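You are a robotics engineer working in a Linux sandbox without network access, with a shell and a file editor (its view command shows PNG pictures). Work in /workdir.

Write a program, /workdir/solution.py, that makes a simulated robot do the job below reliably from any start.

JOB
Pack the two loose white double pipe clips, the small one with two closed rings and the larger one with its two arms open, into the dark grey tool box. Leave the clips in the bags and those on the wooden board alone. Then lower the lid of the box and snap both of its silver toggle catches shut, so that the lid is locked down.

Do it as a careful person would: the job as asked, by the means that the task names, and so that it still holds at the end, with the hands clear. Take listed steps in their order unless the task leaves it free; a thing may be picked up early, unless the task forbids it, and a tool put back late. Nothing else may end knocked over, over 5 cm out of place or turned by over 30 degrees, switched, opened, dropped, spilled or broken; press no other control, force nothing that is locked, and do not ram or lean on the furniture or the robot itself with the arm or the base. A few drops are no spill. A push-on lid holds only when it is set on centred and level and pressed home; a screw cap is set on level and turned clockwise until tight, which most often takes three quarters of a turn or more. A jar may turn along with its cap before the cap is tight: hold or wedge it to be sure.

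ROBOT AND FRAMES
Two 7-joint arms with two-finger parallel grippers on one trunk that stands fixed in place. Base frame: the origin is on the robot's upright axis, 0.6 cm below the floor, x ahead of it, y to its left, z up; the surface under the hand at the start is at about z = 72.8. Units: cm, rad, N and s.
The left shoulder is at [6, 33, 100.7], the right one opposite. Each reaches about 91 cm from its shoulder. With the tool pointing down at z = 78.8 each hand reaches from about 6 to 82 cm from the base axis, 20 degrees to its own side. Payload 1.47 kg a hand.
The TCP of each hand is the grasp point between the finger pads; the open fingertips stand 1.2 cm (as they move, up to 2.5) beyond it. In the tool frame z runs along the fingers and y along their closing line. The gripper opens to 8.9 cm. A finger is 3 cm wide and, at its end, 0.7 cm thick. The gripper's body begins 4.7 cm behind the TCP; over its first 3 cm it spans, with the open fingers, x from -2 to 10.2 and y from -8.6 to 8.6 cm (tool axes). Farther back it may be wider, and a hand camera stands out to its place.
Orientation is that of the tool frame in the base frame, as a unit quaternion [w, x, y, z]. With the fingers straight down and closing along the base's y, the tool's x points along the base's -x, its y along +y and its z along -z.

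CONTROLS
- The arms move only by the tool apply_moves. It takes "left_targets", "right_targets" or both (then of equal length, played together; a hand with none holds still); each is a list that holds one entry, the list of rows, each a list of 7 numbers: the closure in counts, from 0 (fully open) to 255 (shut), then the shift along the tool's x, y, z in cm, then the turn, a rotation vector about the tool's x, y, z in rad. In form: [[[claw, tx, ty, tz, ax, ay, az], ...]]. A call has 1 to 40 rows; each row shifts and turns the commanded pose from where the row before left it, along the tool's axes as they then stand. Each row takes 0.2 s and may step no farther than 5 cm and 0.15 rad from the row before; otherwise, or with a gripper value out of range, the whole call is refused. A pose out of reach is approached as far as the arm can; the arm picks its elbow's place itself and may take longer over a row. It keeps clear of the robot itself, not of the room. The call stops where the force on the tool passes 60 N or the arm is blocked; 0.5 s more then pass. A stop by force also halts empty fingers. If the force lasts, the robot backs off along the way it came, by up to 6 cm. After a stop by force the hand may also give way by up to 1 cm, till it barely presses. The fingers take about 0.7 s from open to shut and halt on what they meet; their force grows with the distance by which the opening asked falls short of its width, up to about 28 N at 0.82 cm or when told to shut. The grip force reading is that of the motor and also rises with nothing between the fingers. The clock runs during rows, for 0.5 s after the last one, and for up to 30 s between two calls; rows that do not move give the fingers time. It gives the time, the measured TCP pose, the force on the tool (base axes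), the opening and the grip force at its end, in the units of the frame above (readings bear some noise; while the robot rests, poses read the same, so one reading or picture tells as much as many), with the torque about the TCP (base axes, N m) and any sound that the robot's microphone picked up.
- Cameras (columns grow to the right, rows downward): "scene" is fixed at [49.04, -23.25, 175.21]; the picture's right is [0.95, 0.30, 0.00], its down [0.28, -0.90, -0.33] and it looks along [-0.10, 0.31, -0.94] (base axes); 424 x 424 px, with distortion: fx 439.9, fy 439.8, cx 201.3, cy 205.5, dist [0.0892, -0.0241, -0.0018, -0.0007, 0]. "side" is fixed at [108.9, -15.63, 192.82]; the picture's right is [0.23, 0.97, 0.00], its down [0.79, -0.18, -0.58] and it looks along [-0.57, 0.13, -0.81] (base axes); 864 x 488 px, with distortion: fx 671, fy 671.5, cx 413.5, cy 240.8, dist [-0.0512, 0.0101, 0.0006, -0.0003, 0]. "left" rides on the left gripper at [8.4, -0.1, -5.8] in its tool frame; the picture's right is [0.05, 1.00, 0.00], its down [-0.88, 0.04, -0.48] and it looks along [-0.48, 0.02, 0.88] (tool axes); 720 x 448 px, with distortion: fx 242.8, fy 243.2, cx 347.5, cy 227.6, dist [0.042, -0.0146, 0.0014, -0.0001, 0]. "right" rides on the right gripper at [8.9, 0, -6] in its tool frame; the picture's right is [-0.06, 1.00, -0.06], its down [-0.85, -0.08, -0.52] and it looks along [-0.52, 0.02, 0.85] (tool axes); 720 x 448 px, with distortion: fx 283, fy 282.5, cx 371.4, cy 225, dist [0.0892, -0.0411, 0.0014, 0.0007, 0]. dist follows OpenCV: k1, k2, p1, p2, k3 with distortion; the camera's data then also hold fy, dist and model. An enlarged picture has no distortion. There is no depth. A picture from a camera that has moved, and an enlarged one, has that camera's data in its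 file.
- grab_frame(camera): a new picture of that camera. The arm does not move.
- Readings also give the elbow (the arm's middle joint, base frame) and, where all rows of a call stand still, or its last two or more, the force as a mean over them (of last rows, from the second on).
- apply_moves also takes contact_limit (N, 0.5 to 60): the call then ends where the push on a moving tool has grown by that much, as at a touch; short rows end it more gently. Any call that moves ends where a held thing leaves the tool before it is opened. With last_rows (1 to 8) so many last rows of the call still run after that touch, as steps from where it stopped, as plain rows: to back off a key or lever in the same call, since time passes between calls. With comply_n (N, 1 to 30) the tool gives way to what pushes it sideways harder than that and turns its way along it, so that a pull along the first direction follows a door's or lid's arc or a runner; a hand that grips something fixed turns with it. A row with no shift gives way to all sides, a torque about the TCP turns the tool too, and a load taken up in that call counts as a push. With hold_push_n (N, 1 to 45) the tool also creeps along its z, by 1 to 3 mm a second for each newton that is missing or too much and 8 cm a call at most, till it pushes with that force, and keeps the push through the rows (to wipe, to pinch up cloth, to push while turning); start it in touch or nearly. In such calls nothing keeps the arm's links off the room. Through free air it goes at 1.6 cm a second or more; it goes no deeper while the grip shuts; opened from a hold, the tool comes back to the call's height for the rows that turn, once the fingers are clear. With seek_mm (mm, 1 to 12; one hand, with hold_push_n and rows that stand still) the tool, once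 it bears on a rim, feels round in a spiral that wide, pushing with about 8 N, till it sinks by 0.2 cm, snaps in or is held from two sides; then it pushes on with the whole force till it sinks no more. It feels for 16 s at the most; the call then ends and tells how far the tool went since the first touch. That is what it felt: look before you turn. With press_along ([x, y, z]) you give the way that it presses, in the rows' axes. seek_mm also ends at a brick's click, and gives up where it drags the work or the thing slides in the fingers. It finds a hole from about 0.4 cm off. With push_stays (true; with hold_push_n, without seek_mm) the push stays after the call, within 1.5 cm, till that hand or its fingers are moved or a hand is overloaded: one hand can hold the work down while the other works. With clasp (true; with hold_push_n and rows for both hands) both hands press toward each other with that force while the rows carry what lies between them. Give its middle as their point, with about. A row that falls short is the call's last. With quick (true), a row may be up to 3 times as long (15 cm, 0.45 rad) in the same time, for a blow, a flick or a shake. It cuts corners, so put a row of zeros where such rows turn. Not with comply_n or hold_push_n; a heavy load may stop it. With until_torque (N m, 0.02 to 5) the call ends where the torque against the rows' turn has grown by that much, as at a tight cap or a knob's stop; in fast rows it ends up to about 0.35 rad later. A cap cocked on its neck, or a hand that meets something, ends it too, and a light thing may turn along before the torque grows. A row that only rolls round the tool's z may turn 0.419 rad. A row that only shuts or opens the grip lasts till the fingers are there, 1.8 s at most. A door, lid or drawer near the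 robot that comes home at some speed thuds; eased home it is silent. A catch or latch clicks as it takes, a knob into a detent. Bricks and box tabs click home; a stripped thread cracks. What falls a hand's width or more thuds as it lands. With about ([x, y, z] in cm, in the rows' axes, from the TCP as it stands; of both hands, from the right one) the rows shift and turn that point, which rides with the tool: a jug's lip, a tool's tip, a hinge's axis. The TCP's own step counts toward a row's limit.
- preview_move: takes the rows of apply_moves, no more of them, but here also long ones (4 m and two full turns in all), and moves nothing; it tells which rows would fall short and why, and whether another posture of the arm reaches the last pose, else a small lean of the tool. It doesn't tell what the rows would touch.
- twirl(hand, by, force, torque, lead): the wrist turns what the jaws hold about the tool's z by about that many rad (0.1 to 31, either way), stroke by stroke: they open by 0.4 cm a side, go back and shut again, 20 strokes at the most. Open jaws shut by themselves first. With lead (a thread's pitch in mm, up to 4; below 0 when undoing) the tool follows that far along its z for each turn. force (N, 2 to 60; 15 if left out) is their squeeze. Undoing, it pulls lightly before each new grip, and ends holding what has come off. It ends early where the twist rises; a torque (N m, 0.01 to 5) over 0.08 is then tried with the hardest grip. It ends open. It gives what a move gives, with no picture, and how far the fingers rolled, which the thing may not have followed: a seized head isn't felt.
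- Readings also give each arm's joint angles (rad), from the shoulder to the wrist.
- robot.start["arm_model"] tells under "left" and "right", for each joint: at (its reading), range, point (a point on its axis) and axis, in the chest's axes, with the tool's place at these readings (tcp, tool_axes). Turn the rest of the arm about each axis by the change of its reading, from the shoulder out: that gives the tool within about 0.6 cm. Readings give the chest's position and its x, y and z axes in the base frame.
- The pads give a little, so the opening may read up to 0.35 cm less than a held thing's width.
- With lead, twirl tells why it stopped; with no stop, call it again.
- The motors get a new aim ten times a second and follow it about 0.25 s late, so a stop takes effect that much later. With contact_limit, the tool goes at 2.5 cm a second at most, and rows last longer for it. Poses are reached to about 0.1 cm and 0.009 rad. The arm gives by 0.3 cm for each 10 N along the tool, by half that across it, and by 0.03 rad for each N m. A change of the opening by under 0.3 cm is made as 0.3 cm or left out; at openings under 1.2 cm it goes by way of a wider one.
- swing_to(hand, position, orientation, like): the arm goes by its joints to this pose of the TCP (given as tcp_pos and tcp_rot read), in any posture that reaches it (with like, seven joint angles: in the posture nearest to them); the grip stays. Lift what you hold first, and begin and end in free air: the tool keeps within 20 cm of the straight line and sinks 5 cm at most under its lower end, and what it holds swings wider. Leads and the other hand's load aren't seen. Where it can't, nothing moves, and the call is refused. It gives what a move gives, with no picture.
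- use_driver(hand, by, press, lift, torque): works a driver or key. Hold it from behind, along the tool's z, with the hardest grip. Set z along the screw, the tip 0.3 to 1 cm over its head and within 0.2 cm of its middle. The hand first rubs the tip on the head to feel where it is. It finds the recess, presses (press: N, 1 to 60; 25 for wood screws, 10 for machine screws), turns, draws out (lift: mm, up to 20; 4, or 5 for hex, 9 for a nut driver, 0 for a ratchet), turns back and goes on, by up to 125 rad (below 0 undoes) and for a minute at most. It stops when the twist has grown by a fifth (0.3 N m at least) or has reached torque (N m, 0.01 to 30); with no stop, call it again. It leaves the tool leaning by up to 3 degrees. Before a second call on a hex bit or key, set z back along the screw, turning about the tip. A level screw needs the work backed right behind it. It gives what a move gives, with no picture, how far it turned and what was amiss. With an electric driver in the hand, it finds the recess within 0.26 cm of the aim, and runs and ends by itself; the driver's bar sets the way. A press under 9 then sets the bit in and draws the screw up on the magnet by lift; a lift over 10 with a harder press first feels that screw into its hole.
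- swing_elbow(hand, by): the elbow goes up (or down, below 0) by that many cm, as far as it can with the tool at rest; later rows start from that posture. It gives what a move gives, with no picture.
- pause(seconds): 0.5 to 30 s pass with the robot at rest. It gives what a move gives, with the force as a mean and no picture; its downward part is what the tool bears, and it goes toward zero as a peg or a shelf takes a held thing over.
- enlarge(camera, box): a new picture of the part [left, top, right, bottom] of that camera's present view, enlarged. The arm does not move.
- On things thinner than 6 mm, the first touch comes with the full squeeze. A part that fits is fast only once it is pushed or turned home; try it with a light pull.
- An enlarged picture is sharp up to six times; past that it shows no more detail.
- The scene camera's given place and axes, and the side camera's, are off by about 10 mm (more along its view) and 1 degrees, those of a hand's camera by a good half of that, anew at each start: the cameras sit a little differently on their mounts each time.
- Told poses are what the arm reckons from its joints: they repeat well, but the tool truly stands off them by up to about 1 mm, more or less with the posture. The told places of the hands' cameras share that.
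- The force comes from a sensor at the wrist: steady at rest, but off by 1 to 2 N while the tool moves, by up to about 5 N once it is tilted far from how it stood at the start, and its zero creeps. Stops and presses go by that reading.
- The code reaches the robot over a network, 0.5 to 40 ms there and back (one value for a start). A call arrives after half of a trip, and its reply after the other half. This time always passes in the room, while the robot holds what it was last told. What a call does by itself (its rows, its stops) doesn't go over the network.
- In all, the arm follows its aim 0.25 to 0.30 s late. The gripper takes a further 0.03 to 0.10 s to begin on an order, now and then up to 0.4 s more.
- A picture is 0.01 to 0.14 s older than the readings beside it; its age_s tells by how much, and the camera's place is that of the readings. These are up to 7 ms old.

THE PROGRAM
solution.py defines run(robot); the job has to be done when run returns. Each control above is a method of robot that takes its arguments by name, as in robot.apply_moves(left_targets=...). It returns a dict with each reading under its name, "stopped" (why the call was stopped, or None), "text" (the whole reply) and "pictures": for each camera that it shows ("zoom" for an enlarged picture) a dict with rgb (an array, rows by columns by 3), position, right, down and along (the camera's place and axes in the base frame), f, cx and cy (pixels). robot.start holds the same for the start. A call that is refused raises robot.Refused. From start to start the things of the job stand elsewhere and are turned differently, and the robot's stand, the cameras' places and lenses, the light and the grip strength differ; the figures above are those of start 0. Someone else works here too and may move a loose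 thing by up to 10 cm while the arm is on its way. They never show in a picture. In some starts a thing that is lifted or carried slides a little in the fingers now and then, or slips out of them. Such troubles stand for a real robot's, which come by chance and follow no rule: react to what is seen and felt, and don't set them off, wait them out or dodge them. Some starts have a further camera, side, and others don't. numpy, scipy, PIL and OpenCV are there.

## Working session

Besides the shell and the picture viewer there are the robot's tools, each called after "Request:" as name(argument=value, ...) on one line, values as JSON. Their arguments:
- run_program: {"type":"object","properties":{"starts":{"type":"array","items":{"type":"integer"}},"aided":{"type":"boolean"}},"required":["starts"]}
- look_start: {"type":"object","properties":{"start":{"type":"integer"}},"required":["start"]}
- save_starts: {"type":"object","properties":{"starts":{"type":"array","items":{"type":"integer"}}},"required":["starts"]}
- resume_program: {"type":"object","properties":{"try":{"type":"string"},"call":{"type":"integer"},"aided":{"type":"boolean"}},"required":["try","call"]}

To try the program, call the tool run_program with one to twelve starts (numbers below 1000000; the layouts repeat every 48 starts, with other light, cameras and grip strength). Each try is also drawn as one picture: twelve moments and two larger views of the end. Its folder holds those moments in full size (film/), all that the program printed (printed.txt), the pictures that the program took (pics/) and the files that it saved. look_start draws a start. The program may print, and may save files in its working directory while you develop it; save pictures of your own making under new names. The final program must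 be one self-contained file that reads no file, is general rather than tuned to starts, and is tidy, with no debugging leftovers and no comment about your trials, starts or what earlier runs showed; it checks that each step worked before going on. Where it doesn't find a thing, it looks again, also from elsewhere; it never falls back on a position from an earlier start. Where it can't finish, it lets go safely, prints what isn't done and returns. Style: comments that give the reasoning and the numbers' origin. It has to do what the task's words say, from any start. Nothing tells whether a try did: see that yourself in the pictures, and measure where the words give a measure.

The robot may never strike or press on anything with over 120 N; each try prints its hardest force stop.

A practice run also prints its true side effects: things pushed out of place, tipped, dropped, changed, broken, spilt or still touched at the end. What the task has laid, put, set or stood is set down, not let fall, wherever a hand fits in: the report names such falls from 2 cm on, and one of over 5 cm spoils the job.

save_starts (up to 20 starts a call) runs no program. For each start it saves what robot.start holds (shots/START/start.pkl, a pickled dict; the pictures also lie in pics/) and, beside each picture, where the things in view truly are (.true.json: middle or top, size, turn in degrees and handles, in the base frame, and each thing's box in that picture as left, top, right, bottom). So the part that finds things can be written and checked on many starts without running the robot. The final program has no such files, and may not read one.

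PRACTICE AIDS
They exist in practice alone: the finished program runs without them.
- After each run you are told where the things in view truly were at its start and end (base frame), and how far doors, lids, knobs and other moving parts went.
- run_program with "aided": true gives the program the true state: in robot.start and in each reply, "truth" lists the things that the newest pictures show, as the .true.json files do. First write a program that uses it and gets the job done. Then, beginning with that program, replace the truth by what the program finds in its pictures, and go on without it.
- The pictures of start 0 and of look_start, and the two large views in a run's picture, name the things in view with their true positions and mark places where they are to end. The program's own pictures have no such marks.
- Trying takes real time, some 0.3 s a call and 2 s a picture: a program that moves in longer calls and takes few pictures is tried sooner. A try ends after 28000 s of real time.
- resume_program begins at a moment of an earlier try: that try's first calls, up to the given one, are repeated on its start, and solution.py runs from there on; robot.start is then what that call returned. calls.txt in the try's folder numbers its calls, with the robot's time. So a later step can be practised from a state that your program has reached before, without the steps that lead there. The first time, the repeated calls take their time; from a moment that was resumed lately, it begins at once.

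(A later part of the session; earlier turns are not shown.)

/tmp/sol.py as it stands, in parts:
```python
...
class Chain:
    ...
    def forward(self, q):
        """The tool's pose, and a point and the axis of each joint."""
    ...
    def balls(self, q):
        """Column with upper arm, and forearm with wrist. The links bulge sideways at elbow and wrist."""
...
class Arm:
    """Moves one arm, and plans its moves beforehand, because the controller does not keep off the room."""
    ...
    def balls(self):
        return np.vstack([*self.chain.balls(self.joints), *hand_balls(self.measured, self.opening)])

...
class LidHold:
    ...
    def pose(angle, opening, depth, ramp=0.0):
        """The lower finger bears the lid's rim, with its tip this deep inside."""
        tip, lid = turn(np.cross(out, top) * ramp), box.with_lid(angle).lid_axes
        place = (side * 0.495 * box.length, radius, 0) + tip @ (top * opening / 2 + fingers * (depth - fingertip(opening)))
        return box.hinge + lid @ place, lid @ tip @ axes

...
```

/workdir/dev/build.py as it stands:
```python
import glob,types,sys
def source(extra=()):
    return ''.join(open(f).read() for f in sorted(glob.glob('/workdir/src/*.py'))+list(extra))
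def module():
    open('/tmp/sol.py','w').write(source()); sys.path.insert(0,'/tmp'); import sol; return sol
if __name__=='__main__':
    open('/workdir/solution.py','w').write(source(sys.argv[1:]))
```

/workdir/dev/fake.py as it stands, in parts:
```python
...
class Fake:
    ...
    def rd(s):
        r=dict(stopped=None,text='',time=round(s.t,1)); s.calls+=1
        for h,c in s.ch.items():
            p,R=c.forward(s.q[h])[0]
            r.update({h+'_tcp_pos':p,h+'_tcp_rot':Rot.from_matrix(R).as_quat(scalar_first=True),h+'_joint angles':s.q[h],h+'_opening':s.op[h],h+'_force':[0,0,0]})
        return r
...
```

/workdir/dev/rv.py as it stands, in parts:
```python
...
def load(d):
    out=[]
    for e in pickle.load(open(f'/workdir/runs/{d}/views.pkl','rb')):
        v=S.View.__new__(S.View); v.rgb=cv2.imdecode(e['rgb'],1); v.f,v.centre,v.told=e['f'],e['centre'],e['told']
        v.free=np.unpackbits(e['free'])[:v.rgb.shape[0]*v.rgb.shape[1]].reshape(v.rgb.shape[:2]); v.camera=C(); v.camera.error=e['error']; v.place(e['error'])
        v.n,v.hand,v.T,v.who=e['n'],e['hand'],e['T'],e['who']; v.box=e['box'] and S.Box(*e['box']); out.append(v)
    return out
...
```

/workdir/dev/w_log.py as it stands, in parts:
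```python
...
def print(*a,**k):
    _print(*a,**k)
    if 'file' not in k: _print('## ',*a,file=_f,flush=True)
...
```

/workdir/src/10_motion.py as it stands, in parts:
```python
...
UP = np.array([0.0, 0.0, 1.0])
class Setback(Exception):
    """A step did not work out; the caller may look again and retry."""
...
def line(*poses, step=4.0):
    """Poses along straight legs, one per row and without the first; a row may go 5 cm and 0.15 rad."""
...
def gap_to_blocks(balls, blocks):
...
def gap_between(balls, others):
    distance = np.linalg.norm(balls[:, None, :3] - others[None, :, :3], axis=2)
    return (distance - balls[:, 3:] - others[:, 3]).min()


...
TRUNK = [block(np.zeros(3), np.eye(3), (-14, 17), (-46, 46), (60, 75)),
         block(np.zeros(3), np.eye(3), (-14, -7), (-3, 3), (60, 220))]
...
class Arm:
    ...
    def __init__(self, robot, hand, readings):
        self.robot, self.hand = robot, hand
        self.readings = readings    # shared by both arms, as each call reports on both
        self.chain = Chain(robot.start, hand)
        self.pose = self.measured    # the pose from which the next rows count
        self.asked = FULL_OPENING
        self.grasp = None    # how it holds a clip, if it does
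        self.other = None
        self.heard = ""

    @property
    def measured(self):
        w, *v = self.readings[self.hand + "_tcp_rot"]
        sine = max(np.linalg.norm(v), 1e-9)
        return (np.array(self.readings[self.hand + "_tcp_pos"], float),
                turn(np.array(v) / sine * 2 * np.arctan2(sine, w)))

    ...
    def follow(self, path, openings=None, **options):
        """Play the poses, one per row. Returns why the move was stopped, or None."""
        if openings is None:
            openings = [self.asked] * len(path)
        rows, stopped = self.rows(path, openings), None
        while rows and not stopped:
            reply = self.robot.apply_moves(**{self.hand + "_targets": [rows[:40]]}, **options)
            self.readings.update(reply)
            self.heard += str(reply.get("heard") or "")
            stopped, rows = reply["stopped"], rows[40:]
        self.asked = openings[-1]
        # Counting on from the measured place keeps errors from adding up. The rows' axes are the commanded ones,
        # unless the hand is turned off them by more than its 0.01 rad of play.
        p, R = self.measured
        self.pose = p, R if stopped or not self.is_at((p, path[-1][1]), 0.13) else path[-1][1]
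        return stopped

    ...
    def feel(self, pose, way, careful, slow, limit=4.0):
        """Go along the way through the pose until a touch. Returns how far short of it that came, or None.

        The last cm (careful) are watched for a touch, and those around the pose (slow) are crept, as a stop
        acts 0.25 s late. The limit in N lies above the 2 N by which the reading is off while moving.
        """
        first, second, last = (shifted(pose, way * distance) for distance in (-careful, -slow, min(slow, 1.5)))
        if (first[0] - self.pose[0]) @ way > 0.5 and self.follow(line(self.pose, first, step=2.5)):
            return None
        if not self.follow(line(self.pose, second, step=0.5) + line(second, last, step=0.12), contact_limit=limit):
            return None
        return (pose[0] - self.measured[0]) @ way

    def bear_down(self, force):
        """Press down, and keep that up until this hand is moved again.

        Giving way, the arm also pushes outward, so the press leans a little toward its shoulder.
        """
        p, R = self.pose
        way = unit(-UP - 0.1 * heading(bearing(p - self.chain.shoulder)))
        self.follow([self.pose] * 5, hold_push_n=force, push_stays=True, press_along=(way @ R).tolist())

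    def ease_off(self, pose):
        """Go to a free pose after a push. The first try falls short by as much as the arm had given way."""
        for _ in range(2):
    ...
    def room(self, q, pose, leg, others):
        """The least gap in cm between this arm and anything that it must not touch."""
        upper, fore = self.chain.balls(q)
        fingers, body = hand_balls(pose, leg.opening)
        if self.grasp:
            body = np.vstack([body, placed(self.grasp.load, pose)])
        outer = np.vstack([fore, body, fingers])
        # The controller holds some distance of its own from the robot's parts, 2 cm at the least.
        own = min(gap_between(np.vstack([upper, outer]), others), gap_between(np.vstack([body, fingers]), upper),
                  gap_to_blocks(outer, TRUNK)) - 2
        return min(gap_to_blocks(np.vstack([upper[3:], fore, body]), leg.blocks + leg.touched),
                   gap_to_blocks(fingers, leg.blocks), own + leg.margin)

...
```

Request:
resume_program(try="025_start4833", call=197)

```text
start 4833: the program ran to its end; ended at 324 s after 2 calls; force stops 0; side effects: the hand isn't clear of tool box lid; picture: runs/026_start4833/film.png
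truly, at the start (base frame, cm): small double pipe clip middle [56.4, -14.3, 72.6], turned -113.0 degrees; tool box top [55.5, 13.9, 72.3], turned -84.0 degrees; large double pipe clip middle [49.6, -18.9, 72.6], turned 115.0 degrees; tool box lid middle [72.6, 15.7, 94.0], turned to 105.0 degrees (shut 0.0, open 105.0); left tool box catch middle [41.3, 23.2, 82.0], turned to 80.0 degrees (shut 0.0, open 80.0); right tool box catch middle [43.6, 1.7, 82.0], turned to 80.0 degrees (shut 0.0, open 80.0)
truly, at the end (base frame, cm): small double pipe clip middle [54.3, 2.3, 73.0], turned 66.0 degrees; tool box top [55.5, 13.9, 72.3], turned -86.0 degrees; large double pipe clip middle [55.6, 14.0, 73.0], turned -85.0 degrees; tool box lid middle [55.1, 13.9, 89.0], turned to -0.0 degrees (shut 0.0, open 105.0); left tool box catch middle [41.6, 23.7, 82.0], turned to 80.0 degrees (shut 0.0, open 80.0); right tool box catch middle [45.5, 2.3, 84.8], turned to 0.0 degrees (shut 0.0, open 80.0); tool box middle [55.5, 13.9, 78.2], turned -86.0 degrees; large loose clip left lid middle [57.5, 17.4, 73.0], turned to 97.0 degrees (shut 0.0, open 150.0); wide waste pipe middle [71.3, 24.1, 73.9], turned -99.0 degrees; large loose clip right lid middle [58.2, 11.4, 73.0], turned to 70.0 degrees (shut 0.0, open 150.0); back right small clip lid middle [66.4, 43.8, 76.1], turned to -0.0 degrees (shut 0.0, open 150.0); front right small clip lid middle [63.0, 45.1, 76.1], turned to -0.0 degrees (shut 0.0, open 150.0); front right large clip lid middle [70.9, 42.1, 76.7], turned to -0.0 degrees (shut 0.0, open 150.0); back right large clip lid middle [74.2, 40.9, 76.7], turned to -0.0 degrees (shut 0.0, open 150.0); narrow waste pipe middle [79.6, 27.1, 73.6], turned -95.0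 degrees; long plastic pipe middle [68.7, 50.1, 75.3], turned -111.0 degrees
truly, parts that move: tool box lid turns from 0 (shut) to 105 (open) degrees: 105 at the start, -0 to 105 on the way, -0 at the end; left tool box catch turns from 0 (shut) to 80 (open) degrees: 80 at the start, 80 to 80 on the way, 80 at the end; right tool box catch turns from 0 (shut) to 80 (open) degrees: 80 at the start, 0 to 80 on the way, 0 at the end; large clip jaw turns from -5 (shut) to 20 (open) degrees: -5 at the start, -5 to -5 on the way, -5 at the end; large clip jaw turns from -5 (shut) to 20 (open) degrees: -5 at the start, -5 to -5 on the way, -5 at the end; large loose clip right lid turns from 0 (shut) to 150 (open) degrees: 70 at the start, 70 to 70 on the way, 70 at the end; large loose clip left lid turns from 0 (shut) to 150 (open) degrees: 97 at the start, 97 to 97 on the way, 97 at the end; small loose clip right lid turns from 0 (shut) to 150 (open) degrees: -0 at the start, -0 to -0 on the way, -0 at the end
stopped in row 14 (left hand): the arm was blocked (arm near the other arm); the commanded pose is now the measured one
time: 324.0
left_tcp_pos: [58.7, 25.16, 93.6]
left_tcp_rot: [0.015, 0.971, -0.072, 0.229]
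left_force: [0.1, 0.2, -0.2]
left_moment: [0.02, -0.01, 0.0]
left_opening: 0.0
left_finger_force: 22.6
left_joint angles: [-0.293, -0.003, 0.442, 2.325, -0.003, 0.358, 0.003]
left_elbow: [11.11, 32.2, 130.01]
right_tcp_pos: [33.36, 23.02, 85.1]
right_tcp_rot: [-0.011, 0.939, 0.035, 0.341]
right_force: [0.2, 0.3, -0.3]
right_moment: [-0.01, 0.0, -0.03]
right_opening: 0.0
right_finger_force: 21.4
right_joint angles: [0.595, 0.756, 0.908, 1.745, -1.442, 1.218, 2.046]
right_elbow: [22.31, -16.97, 119.8]
left joints allow a turn about the tool's z of: [2.967, -1.92]
chest position: [-0.01, 0.01, 100.69]
chest axes: [[1.0, 0.0, 0.0], [0.0, 1.0, 0.0], [0.0, 0.0, 1.0]]
stops so far: 1
stopped in row 14 (left hand): the arm was blocked (arm near the other arm); the commanded pose is now the measured one
```

```bash
cd /workdir && ls runs/026_start4833 runs/026_start4833/pics; cat > /tmp/g.py <<'E'
import sys,pickle,numpy as np; sys.path.insert(0,'/workdir/dev'); import build; S=build.module()
np.set_printoptions(precision=2,suppress=True,linewidth=200)
s=pickle.load(open('/workdir/runs/026_start4833/st.pkl','rb'))
if 'arm_model' not in s: s['arm_model']=pickle.load(open('/workdir/shots/33/start.pkl','rb'))['arm_model']
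class R: start=s
A=[S.Arm(R,h,s) for h in ('left','right')]
a,b=[x.balls() for x in A]
d=np.linalg.norm(a[:,None,:3]-b[None,:,:3],axis=2)-a[:,3:]-b[:,3]
for k in np.argsort(d.ravel())[:6]:
    i,j=np.unravel_index(k,d.shape); print(round(d[i,j],2),i,a[i],j,b[j])
for x in A: print(x.chain.forward(x.joints)[1])
E
python3 /tmp/g.py
```

```text
runs/026_start4833:
calls.txt
film
film.png
pics
printed.txt
solution.py
st.pkl

runs/026_start4833/pics:
231_scene.json
231_scene.png
232_side.json
232_side.png
2.18 3 [  7.68  32.74 110.37   8.5 ] 16 [ 17.06  21.86 104.6    4.8 ]
2.89 2 [  5.99  33.01 100.69   8.5 ] 16 [ 17.06  21.86 104.6    4.8 ]
4.43 2 [  5.99  33.01 100.69   8.5 ] 15 [ 19.93  22.07 101.15   4.8 ]
5.39 3 [  7.68  32.74 110.37   8.5 ] 15 [ 19.93  22.07 101.15   4.8 ]
6.95 13 [ 31.8   25.06 120.46   4.8 ] 9 [ 23.32  17.4  108.49   4.8 ]
7.0 11 [ 36.14  24.42 116.37   4.8 ] 9 [ 23.32  17.4  108.49   4.8 ]
[[  5.99  33.01 100.69]
 [  5.99  33.01 100.69]
 [  5.9   32.98 129.99]
 [ 11.1   32.21 130.01]
 [ 41.08  27.73 112.28]
 [ 41.08  27.73 112.28]
 [ 52.08  26.07 106.98]]
[[  5.99 -32.99 100.69]
 [  5.99 -32.99 100.69]
 [ 22.64 -21.72 122.01]
 [ 22.26 -16.98 119.79]
 [ 20.73  15.37 106.21]
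 [ 20.73  15.37 106.21]
 [ 23.78  22.34  96.53]]
```

View /workdir/runs/026_start4833/pics/232_side.png

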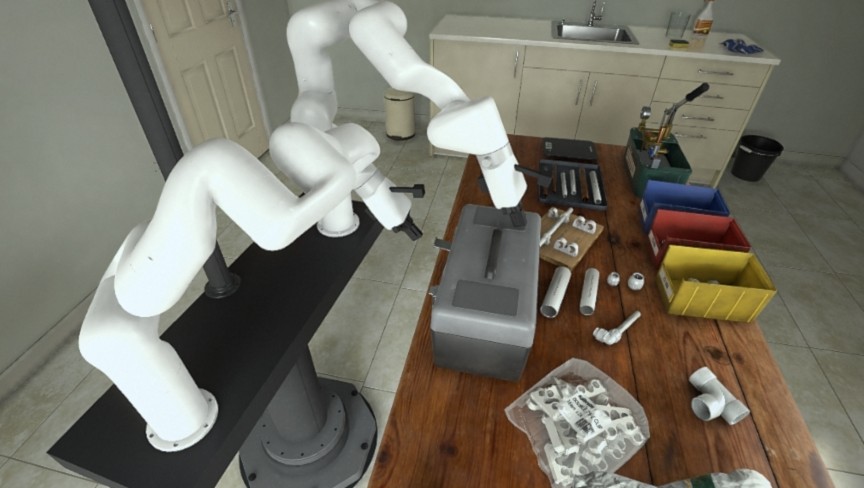

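```bash
cd /workdir && grep -h "bear_down" runs/0{17,18,19,2}*/log.txt | sed 's/.*F \[\([^]]*\)\].*/\1/' | awk '{print $3}' | sort -n | awk '{a[NR]=$1} END{print NR,a[1],a[2],a[3],a[int(NR/2)],a[NR]}'
python3 - <<'E'
import sys; sys.path.insert(0,'dev'); from ed import sub
sub('src/10_motion.py',
'''        if not self.follow(line(self.pose, second, step=0.5) + line(second, last, step=0.12), contact_limit=limit):
            return None
        return (pose[0] - self.measured[0]) @ way
''','''        stopped = self.follow(line(self.pose, second, step=0.5) + line(second, last, step=0.12), contact_limit=limit)
        return (pose[0] - self.measured[0]) @ way if stopped and "force" in stopped else None
''',
'''        self.follow([self.pose] * 5, hold_push_n=force, push_stays=True, press_along=(way @ R).tolist())
''','''        self.follow([self.pose] * 5, hold_push_n=force, push_stays=True, press_along=(way @ R).tolist())
        if self.force @ UP < force / 2:
            raise Setback(f"the {self.hand} hand could not press down")
''',
'''        # The controller holds some distance of its own from the robot's parts, 2 cm at the least.
        own = min(gap_between(np.vstack([upper, outer]), others), gap_between(np.vstack([body, fingers]), upper),
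                  gap_to_blocks(outer, TRUNK)) - 2
''','''        # The controller holds some distance of its own from the robot's parts, most of all from the other arm.
        own = min(gap_between(np.vstack([upper, outer]), others) - 3.5,
                  gap_between(np.vstack([body, fingers]), upper) - 2, gap_to_blocks(outer, TRUNK) - 2)
''')
E
time timeout 550 python3 dev/e_plan.py -k $(seq 0 35) 1000 2>&1 | cut -d']' -f2 | sed 's/[lr]-\(clamp\|pinch\)([^)]*)//g' | paste -sd'|' | fold -w 250
```

```text
53 -0.1 32.3 33. 38.4 47.4
 7  l(0.6,-0.0)h0.28,0.1,0.0 !!the right hand could not press down r(0.6,-0.2)h0.28,0.1,0.0 !!the left hand could not press down T97 cpu3| 2  l(0.6,-0.0)h0.28,0.1,0.2 !!the right hand could not press down r(0.5,-0.3)h0.28,0.0,0.5 !!the left hand coul
d not press down T87 cpu7| 8  l(0.6,0.0)h0.28,0.1,0.0 !!the right hand could not press down r(0.5,0.0)h0.28,0.0,0.5 !!the left hand could not press down T88 cpu2| 4  l(0.5,0.0)h0.28,0.1,0.0 !!the right hand could not press down r(0.5,-0.3)h0.28,0.1,0
.0 !!the left hand could not press down T91 cpu5| -5  l(0.6,0.0)h0.28,0.1,0.0 !!the right hand could not press down l(0.4,-0.7)h0.28,0.1,0.5 !!the right hand could not press down T100 cpu4| -3  r(0.6,0.0)h0.28,0.1,0.0 !!the left hand could not press 
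down r(0.5,-0.4)h0.28,0.1,0.0 !!the left hand could not press down T82 cpu2| 15  l(0.6,0.0)h0.28,0.1,0.2 !!the right hand could not press down r(0.6,0.0)h0.28,0.1,0.0 !!the left hand could not press down T89 cpu4| 156  r(0.5,0.7)h0.28,0.1,0.0 !!the l
eft hand could not press down r(0.5,0.0)h0.28,0.1,0.0 !!the left hand could not press down T84 cpu1| 11   r(0.6,0.0)h0.28,0.1,0.2 !!the left hand could not press down r(0.6,-0.2)h0.28,0.1,0.2 !!the left hand could not press down T107 cpu6| -6  r(0.6,
0.0)h0.28,0.1,0.2 !!the left hand could not press down r(0.6,0.0)h0.28,0.1,0.0 !!the left hand could not press down T83 cpu3| -2  r(0.6,-0.0)h0.28,0.1,0.0 !!the left hand could not press down r(0.5,-0.3)h0.28,0.1,0.2 !!the left hand could not press d
own T89 cpu6| 3  l(0.6,0.0)h0.28,0.1,0.2 !!the right hand could not press down r(0.5,-0.3)h0.28,0.1,0.2 !!the left hand could not press down T97 cpu10| -3  r(0.6,0.0)h0.28,0.1,0.2 !!the left hand could not press down r(0.6,-0.2)h0.28,-0.1,0.2 !!the l
eft hand could not press down T85 cpu7| -3  r(0.6,-0.0)h0.28,0.1,0.2 !!the left hand could not press down r(0.6,-0.0)h0.28,0.1,0.2 !!the left hand could not press down T76 cpu1| 12  r(0.6,0.0)h0.28,0.1,0.2 !!the left hand could not press down r(0.6,0
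.0)h0.28,0.1,0.0 !!the left hand could not press down T102 cpu7| -1  l(0.6,0.0)h0.28,0.1,0.0 !!the right hand could not press down r(0.6,0.0)h0.28,0.1,0.0 !!the left hand could not press down T88 cpu2| 7   l(0.6,0.0)h0.28,0.1,0.2 !!the right hand cou
ld not press down r(0.5,0.0)h0.28,0.1,0.0 !!the left hand could not press down T122 cpu3| -4  r(0.6,0.0)h0.28,0.1,0.2 !!the left hand could not press down l(0.6,0.0)h0.28,0.1,0.5 !!the right hand could not press down T78 cpu1| 9  l(0.6,0.0)h0.28,0.1,
0.0 !!the right hand could not press down l(0.6,0.0)h0.28,0.1,0.2 !!the right hand could not press down T83 cpu3| 10  r(0.6,0.0)h0.28,0.1,0.0 !!the left hand could not press down r(0.4,-0.7)h0.28,0.1,0.0 !!the left hand could not press down T80 cpu6|
 6  l(0.6,0.0)h0.28,0.1,0.0 !!the right hand could not press down r(0.5,0.0)h0.28,0.1,0.2 !!the left hand could not press down T94 cpu3| 6   r(0.6,0.0)h0.28,0.1,0.2 !!the left hand could not press down r(0.5,-0.3)h0.28,0.1,0.5 !!the left hand could n
ot press down T99 cpu8| 6   r(0.6,0.0)h0.28,0.1,0.2 !!the left hand could not press down r(0.5,0.0)h0.28,0.0,0.2 !!the left hand could not press down T122 cpu6| -0  l(0.6,0.0)h0.28,0.1,0.0 !!the right hand could not press down l(0.5,-0.7)h0.28,0.1,0.
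5 !!the right hand could not press down T101 cpu4| -2  l(0.6,0.0)h0.28,0.1,0.0 !!the right hand could not press down r(0.4,0.0)h0.28,0.1,0.2 !!the left hand could not press down T96 cpu5| -7  r(0.6,0.0)h0.28,0.1,0.0 !!the left hand could not press do
wn r(0.5,-0.4)h0.28,0.1,0.0 !!the left hand could not press down T91 cpu7| 12  l(0.5,0.0)h0.28,0.0,0.2 !!the right hand could not press down l(0.6,0.0)h0.28,0.1,0.0 !!the right hand could not press down T90 cpu3| 14   r(0.6,-0.0)h0.28,0.1,0.0 !!the l
eft hand could not press down r(0.4,-0.9)h0.28,0.1,0.0 !!the left hand could not press down T112 cpu3| 2  l(0.6,0.0)h0.28,0.1,0.0 !!the right hand could not press down r(0.5,-0.4)h0.28,0.1,0.0 !!the left hand could not press down T94 cpu7| 7   l(0.6,
0.0)h0.28,0.1,0.2 !!the right hand could not press down l(0.4,-0.7)h0.10,-0.1,0.5 !!the right hand could not press down T114 cpu4| 1   l(0.6,0.0)h0.28,0.1,0.2 !!the right hand could not press down r(0.6,0.0)h0.28,-0.1,0.5 !!the left hand could not pr
ess down T100 cpu3| -5  r(0.6,0.0)h0.28,0.1,0.2 !!the left hand could not press down r(0.6,0.0)h0.28,0.1,0.0 !!the left hand could not press down T82 cpu3| 6  r(0.6,0.0)h0.28,0.1,0.2 !!the left hand could not press down r(0.6,0.0)h0.28,0.1,0.0 !!the 
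left hand could not press down T88 cpu3| 6  l(0.6,0.0)h0.28,0.1,0.0 !!the right hand could not press down r(0.6,-0.2)h0.28,0.1,0.0 !!the left hand could not press down T100 cpu3| 176  l(0.0,0.0)h0.20,0.1,0.5 !!the right hand could not press down r(0.
4,0.7)h0.28,0.1,0.0 !!the left hand could not press down T80 cpu2| 1   l(0.6,0.0)h0.28,0.1,0.2 !!the right hand could not press down r(0.6,0.0)h0.28,0.0,0.5 !!the left hand could not press down T105 cpu5| -12  r(0.6,0.0)h0.28,0.1,0.0 !!the left hand 
could not press down r(0.4,0.0)h0.28,0.1,0.2 !!the left hand could not press down T101 cpu8
real	1m23.029s
user	2m38.608s
sys	0m1.840s
```

```bash
cd /workdir && python3 - <<'E'
import sys; sys.path.insert(0,'dev'); from ed import sub
sub('src/10_motion.py',
'''        # The controller holds some distance of its own from the robot's parts, most of all from the other arm.
        own = min(gap_between(np.vstack([upper, outer]), others) - 3.5,
''','''        # The controller holds a distance of its own from the robot's parts, about 2 cm.
        own = min(gap_between(np.vstack([upper, outer]), others) - self.spacing,
''',
'''        self.other = None
''','''        self.other = None
        self.spacing = 2.7    # from the other arm; it grows if the controller's guard still steps in
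''',
'''        self.asked = openings[-1]
''','''        self.asked = openings[-1]
        if stopped and "other arm" in stopped:
            self.spacing = self.other.spacing = self.spacing + 1
''')
sub('dev/fake.py',"h+'_force':[0,0,0]","h+'_force':[0,0,40]")
E
time timeout 550 python3 dev/e_plan.py -k $(seq 0 35) 1000 2>&1 | sed 's/\[.*\] -\?[0-9]* //; s/[lr]-\(clamp\|pinch\)([^)]*)//g; s/ T[0-9]* cpu.*//; s/h0.28//g' | paste -sd'|' | fold -w 250
```

```text
0  l(0.6,-0.0),0.1,0.0 r(0.5,-0.0),-0.1,0.5|1  l(0.6,-0.0),0.1,0.2 r(0.5,-0.3),0.1,0.5|2  l(0.6,0.0),0.1,0.0 r(0.6,-0.2),0.1,0.0|3  l(0.5,0.0),0.1,0.0 r(0.4,0.0),0.1,0.0|4  l(0.6,0.0),0.1,0.0 r(0.5,-0.7),0.1,0.0|5  r(0.6,0.0),0.1,0.0 r(0.5,-0.4),0.1,
0.0|6  l(0.6,0.0),0.1,0.2 r(0.6,0.0),0.1,0.0|7  r(0.5,0.7),0.1,0.0 r(0.5,0.0),0.1,0.0|8   r(0.6,0.0),0.1,0.2 r(0.5,0.0),0.0,0.5|9  r(0.6,0.0),0.1,0.2 r(0.6,0.0),0.1,0.0|10  r(0.6,-0.0),0.1,0.0 r(0.5,-0.0),-0.1,0.2|11  l(0.6,0.0),0.1,0.2 r(0.6,-0.2),0
.1,0.2|12  r(0.6,0.0),0.1,0.2 r(0.6,-0.2),0.1,0.5|13  r(0.6,-0.0),0.1,0.2 r(0.6,-0.0),0.1,0.2|14  r(0.6,0.0),0.1,0.2 r(0.6,0.0),0.1,0.0|15  l(0.6,0.0),0.1,0.0 r(0.6,0.0),0.1,0.0|16   l(0.6,0.0),0.1,0.2 r(0.6,0.0),0.1,0.0|17  r(0.6,0.0),0.1,0.2 l(0.6,
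0.0),0.1,0.5|18  l(0.6,0.0),0.1,0.0 l(0.6,0.0),0.1,0.2|19  r(0.6,0.0),0.1,0.0 r(0.4,-0.7),0.1,0.0|20  l(0.6,0.0),0.1,0.0 r(0.6,0.0),0.1,0.2|21   r(0.6,0.0),0.1,0.2 r(0.5,-0.3),0.1,0.2|22   r(0.6,0.0),0.1,0.2 r(0.6,0.0),0.1,0.5|23  l(0.6,0.0),0.1,0.0 
l(0.5,-0.7),0.1,0.5|24  l(0.6,0.0),0.1,0.0 r(0.6,-0.2),0.1,0.0|25  r(0.6,0.0),0.1,0.0 r(0.5,-0.4),0.1,0.0|26  l(0.6,0.0),0.0,0.5 l(0.6,0.0),0.1,0.0|27   r(0.6,-0.0),0.1,0.0 r(0.4,-0.9),0.1,0.0|28  l(0.6,0.0),0.1,0.0 r(0.6,-0.4),0.1,0.0|29   l(0.6,0.0
),0.1,0.2 r(0.6,-0.4),0.0,0.5|30   l(0.6,0.0),0.1,0.2 r(0.5,0.0),0.0,0.5|31  r(0.6,0.0),0.1,0.2 r(0.6,0.0),0.1,0.0|32  r(0.6,0.0),0.1,0.2 r(0.6,0.0),0.1,0.0|33  l(0.6,0.0),0.1,0.0 r(0.5,0.0),0.1,0.2|34  l(0.0,0.0)h0.20,0.1,0.5 r(0.4,0.7),0.1,0.0|35  
 l(0.6,0.0),0.1,0.2 r(0.6,0.0),0.0,0.2|1000  r(0.6,0.0),0.1,0.0 r(0.5,0.0),0.0,0.5
real	1m19.096s
user	2m32.604s
sys	0m1.644s
```

```bash
cd /workdir && python3 dev/build.py dev/w_log.py && python3 -c "print([n%48 for n in (960,1923,2884,3846,5768,6741,7705,8669,10590,11552,12514,13475)])"
```

```text
[0, 3, 4, 6, 8, 21, 25, 29, 30, 32, 34, 35]
```

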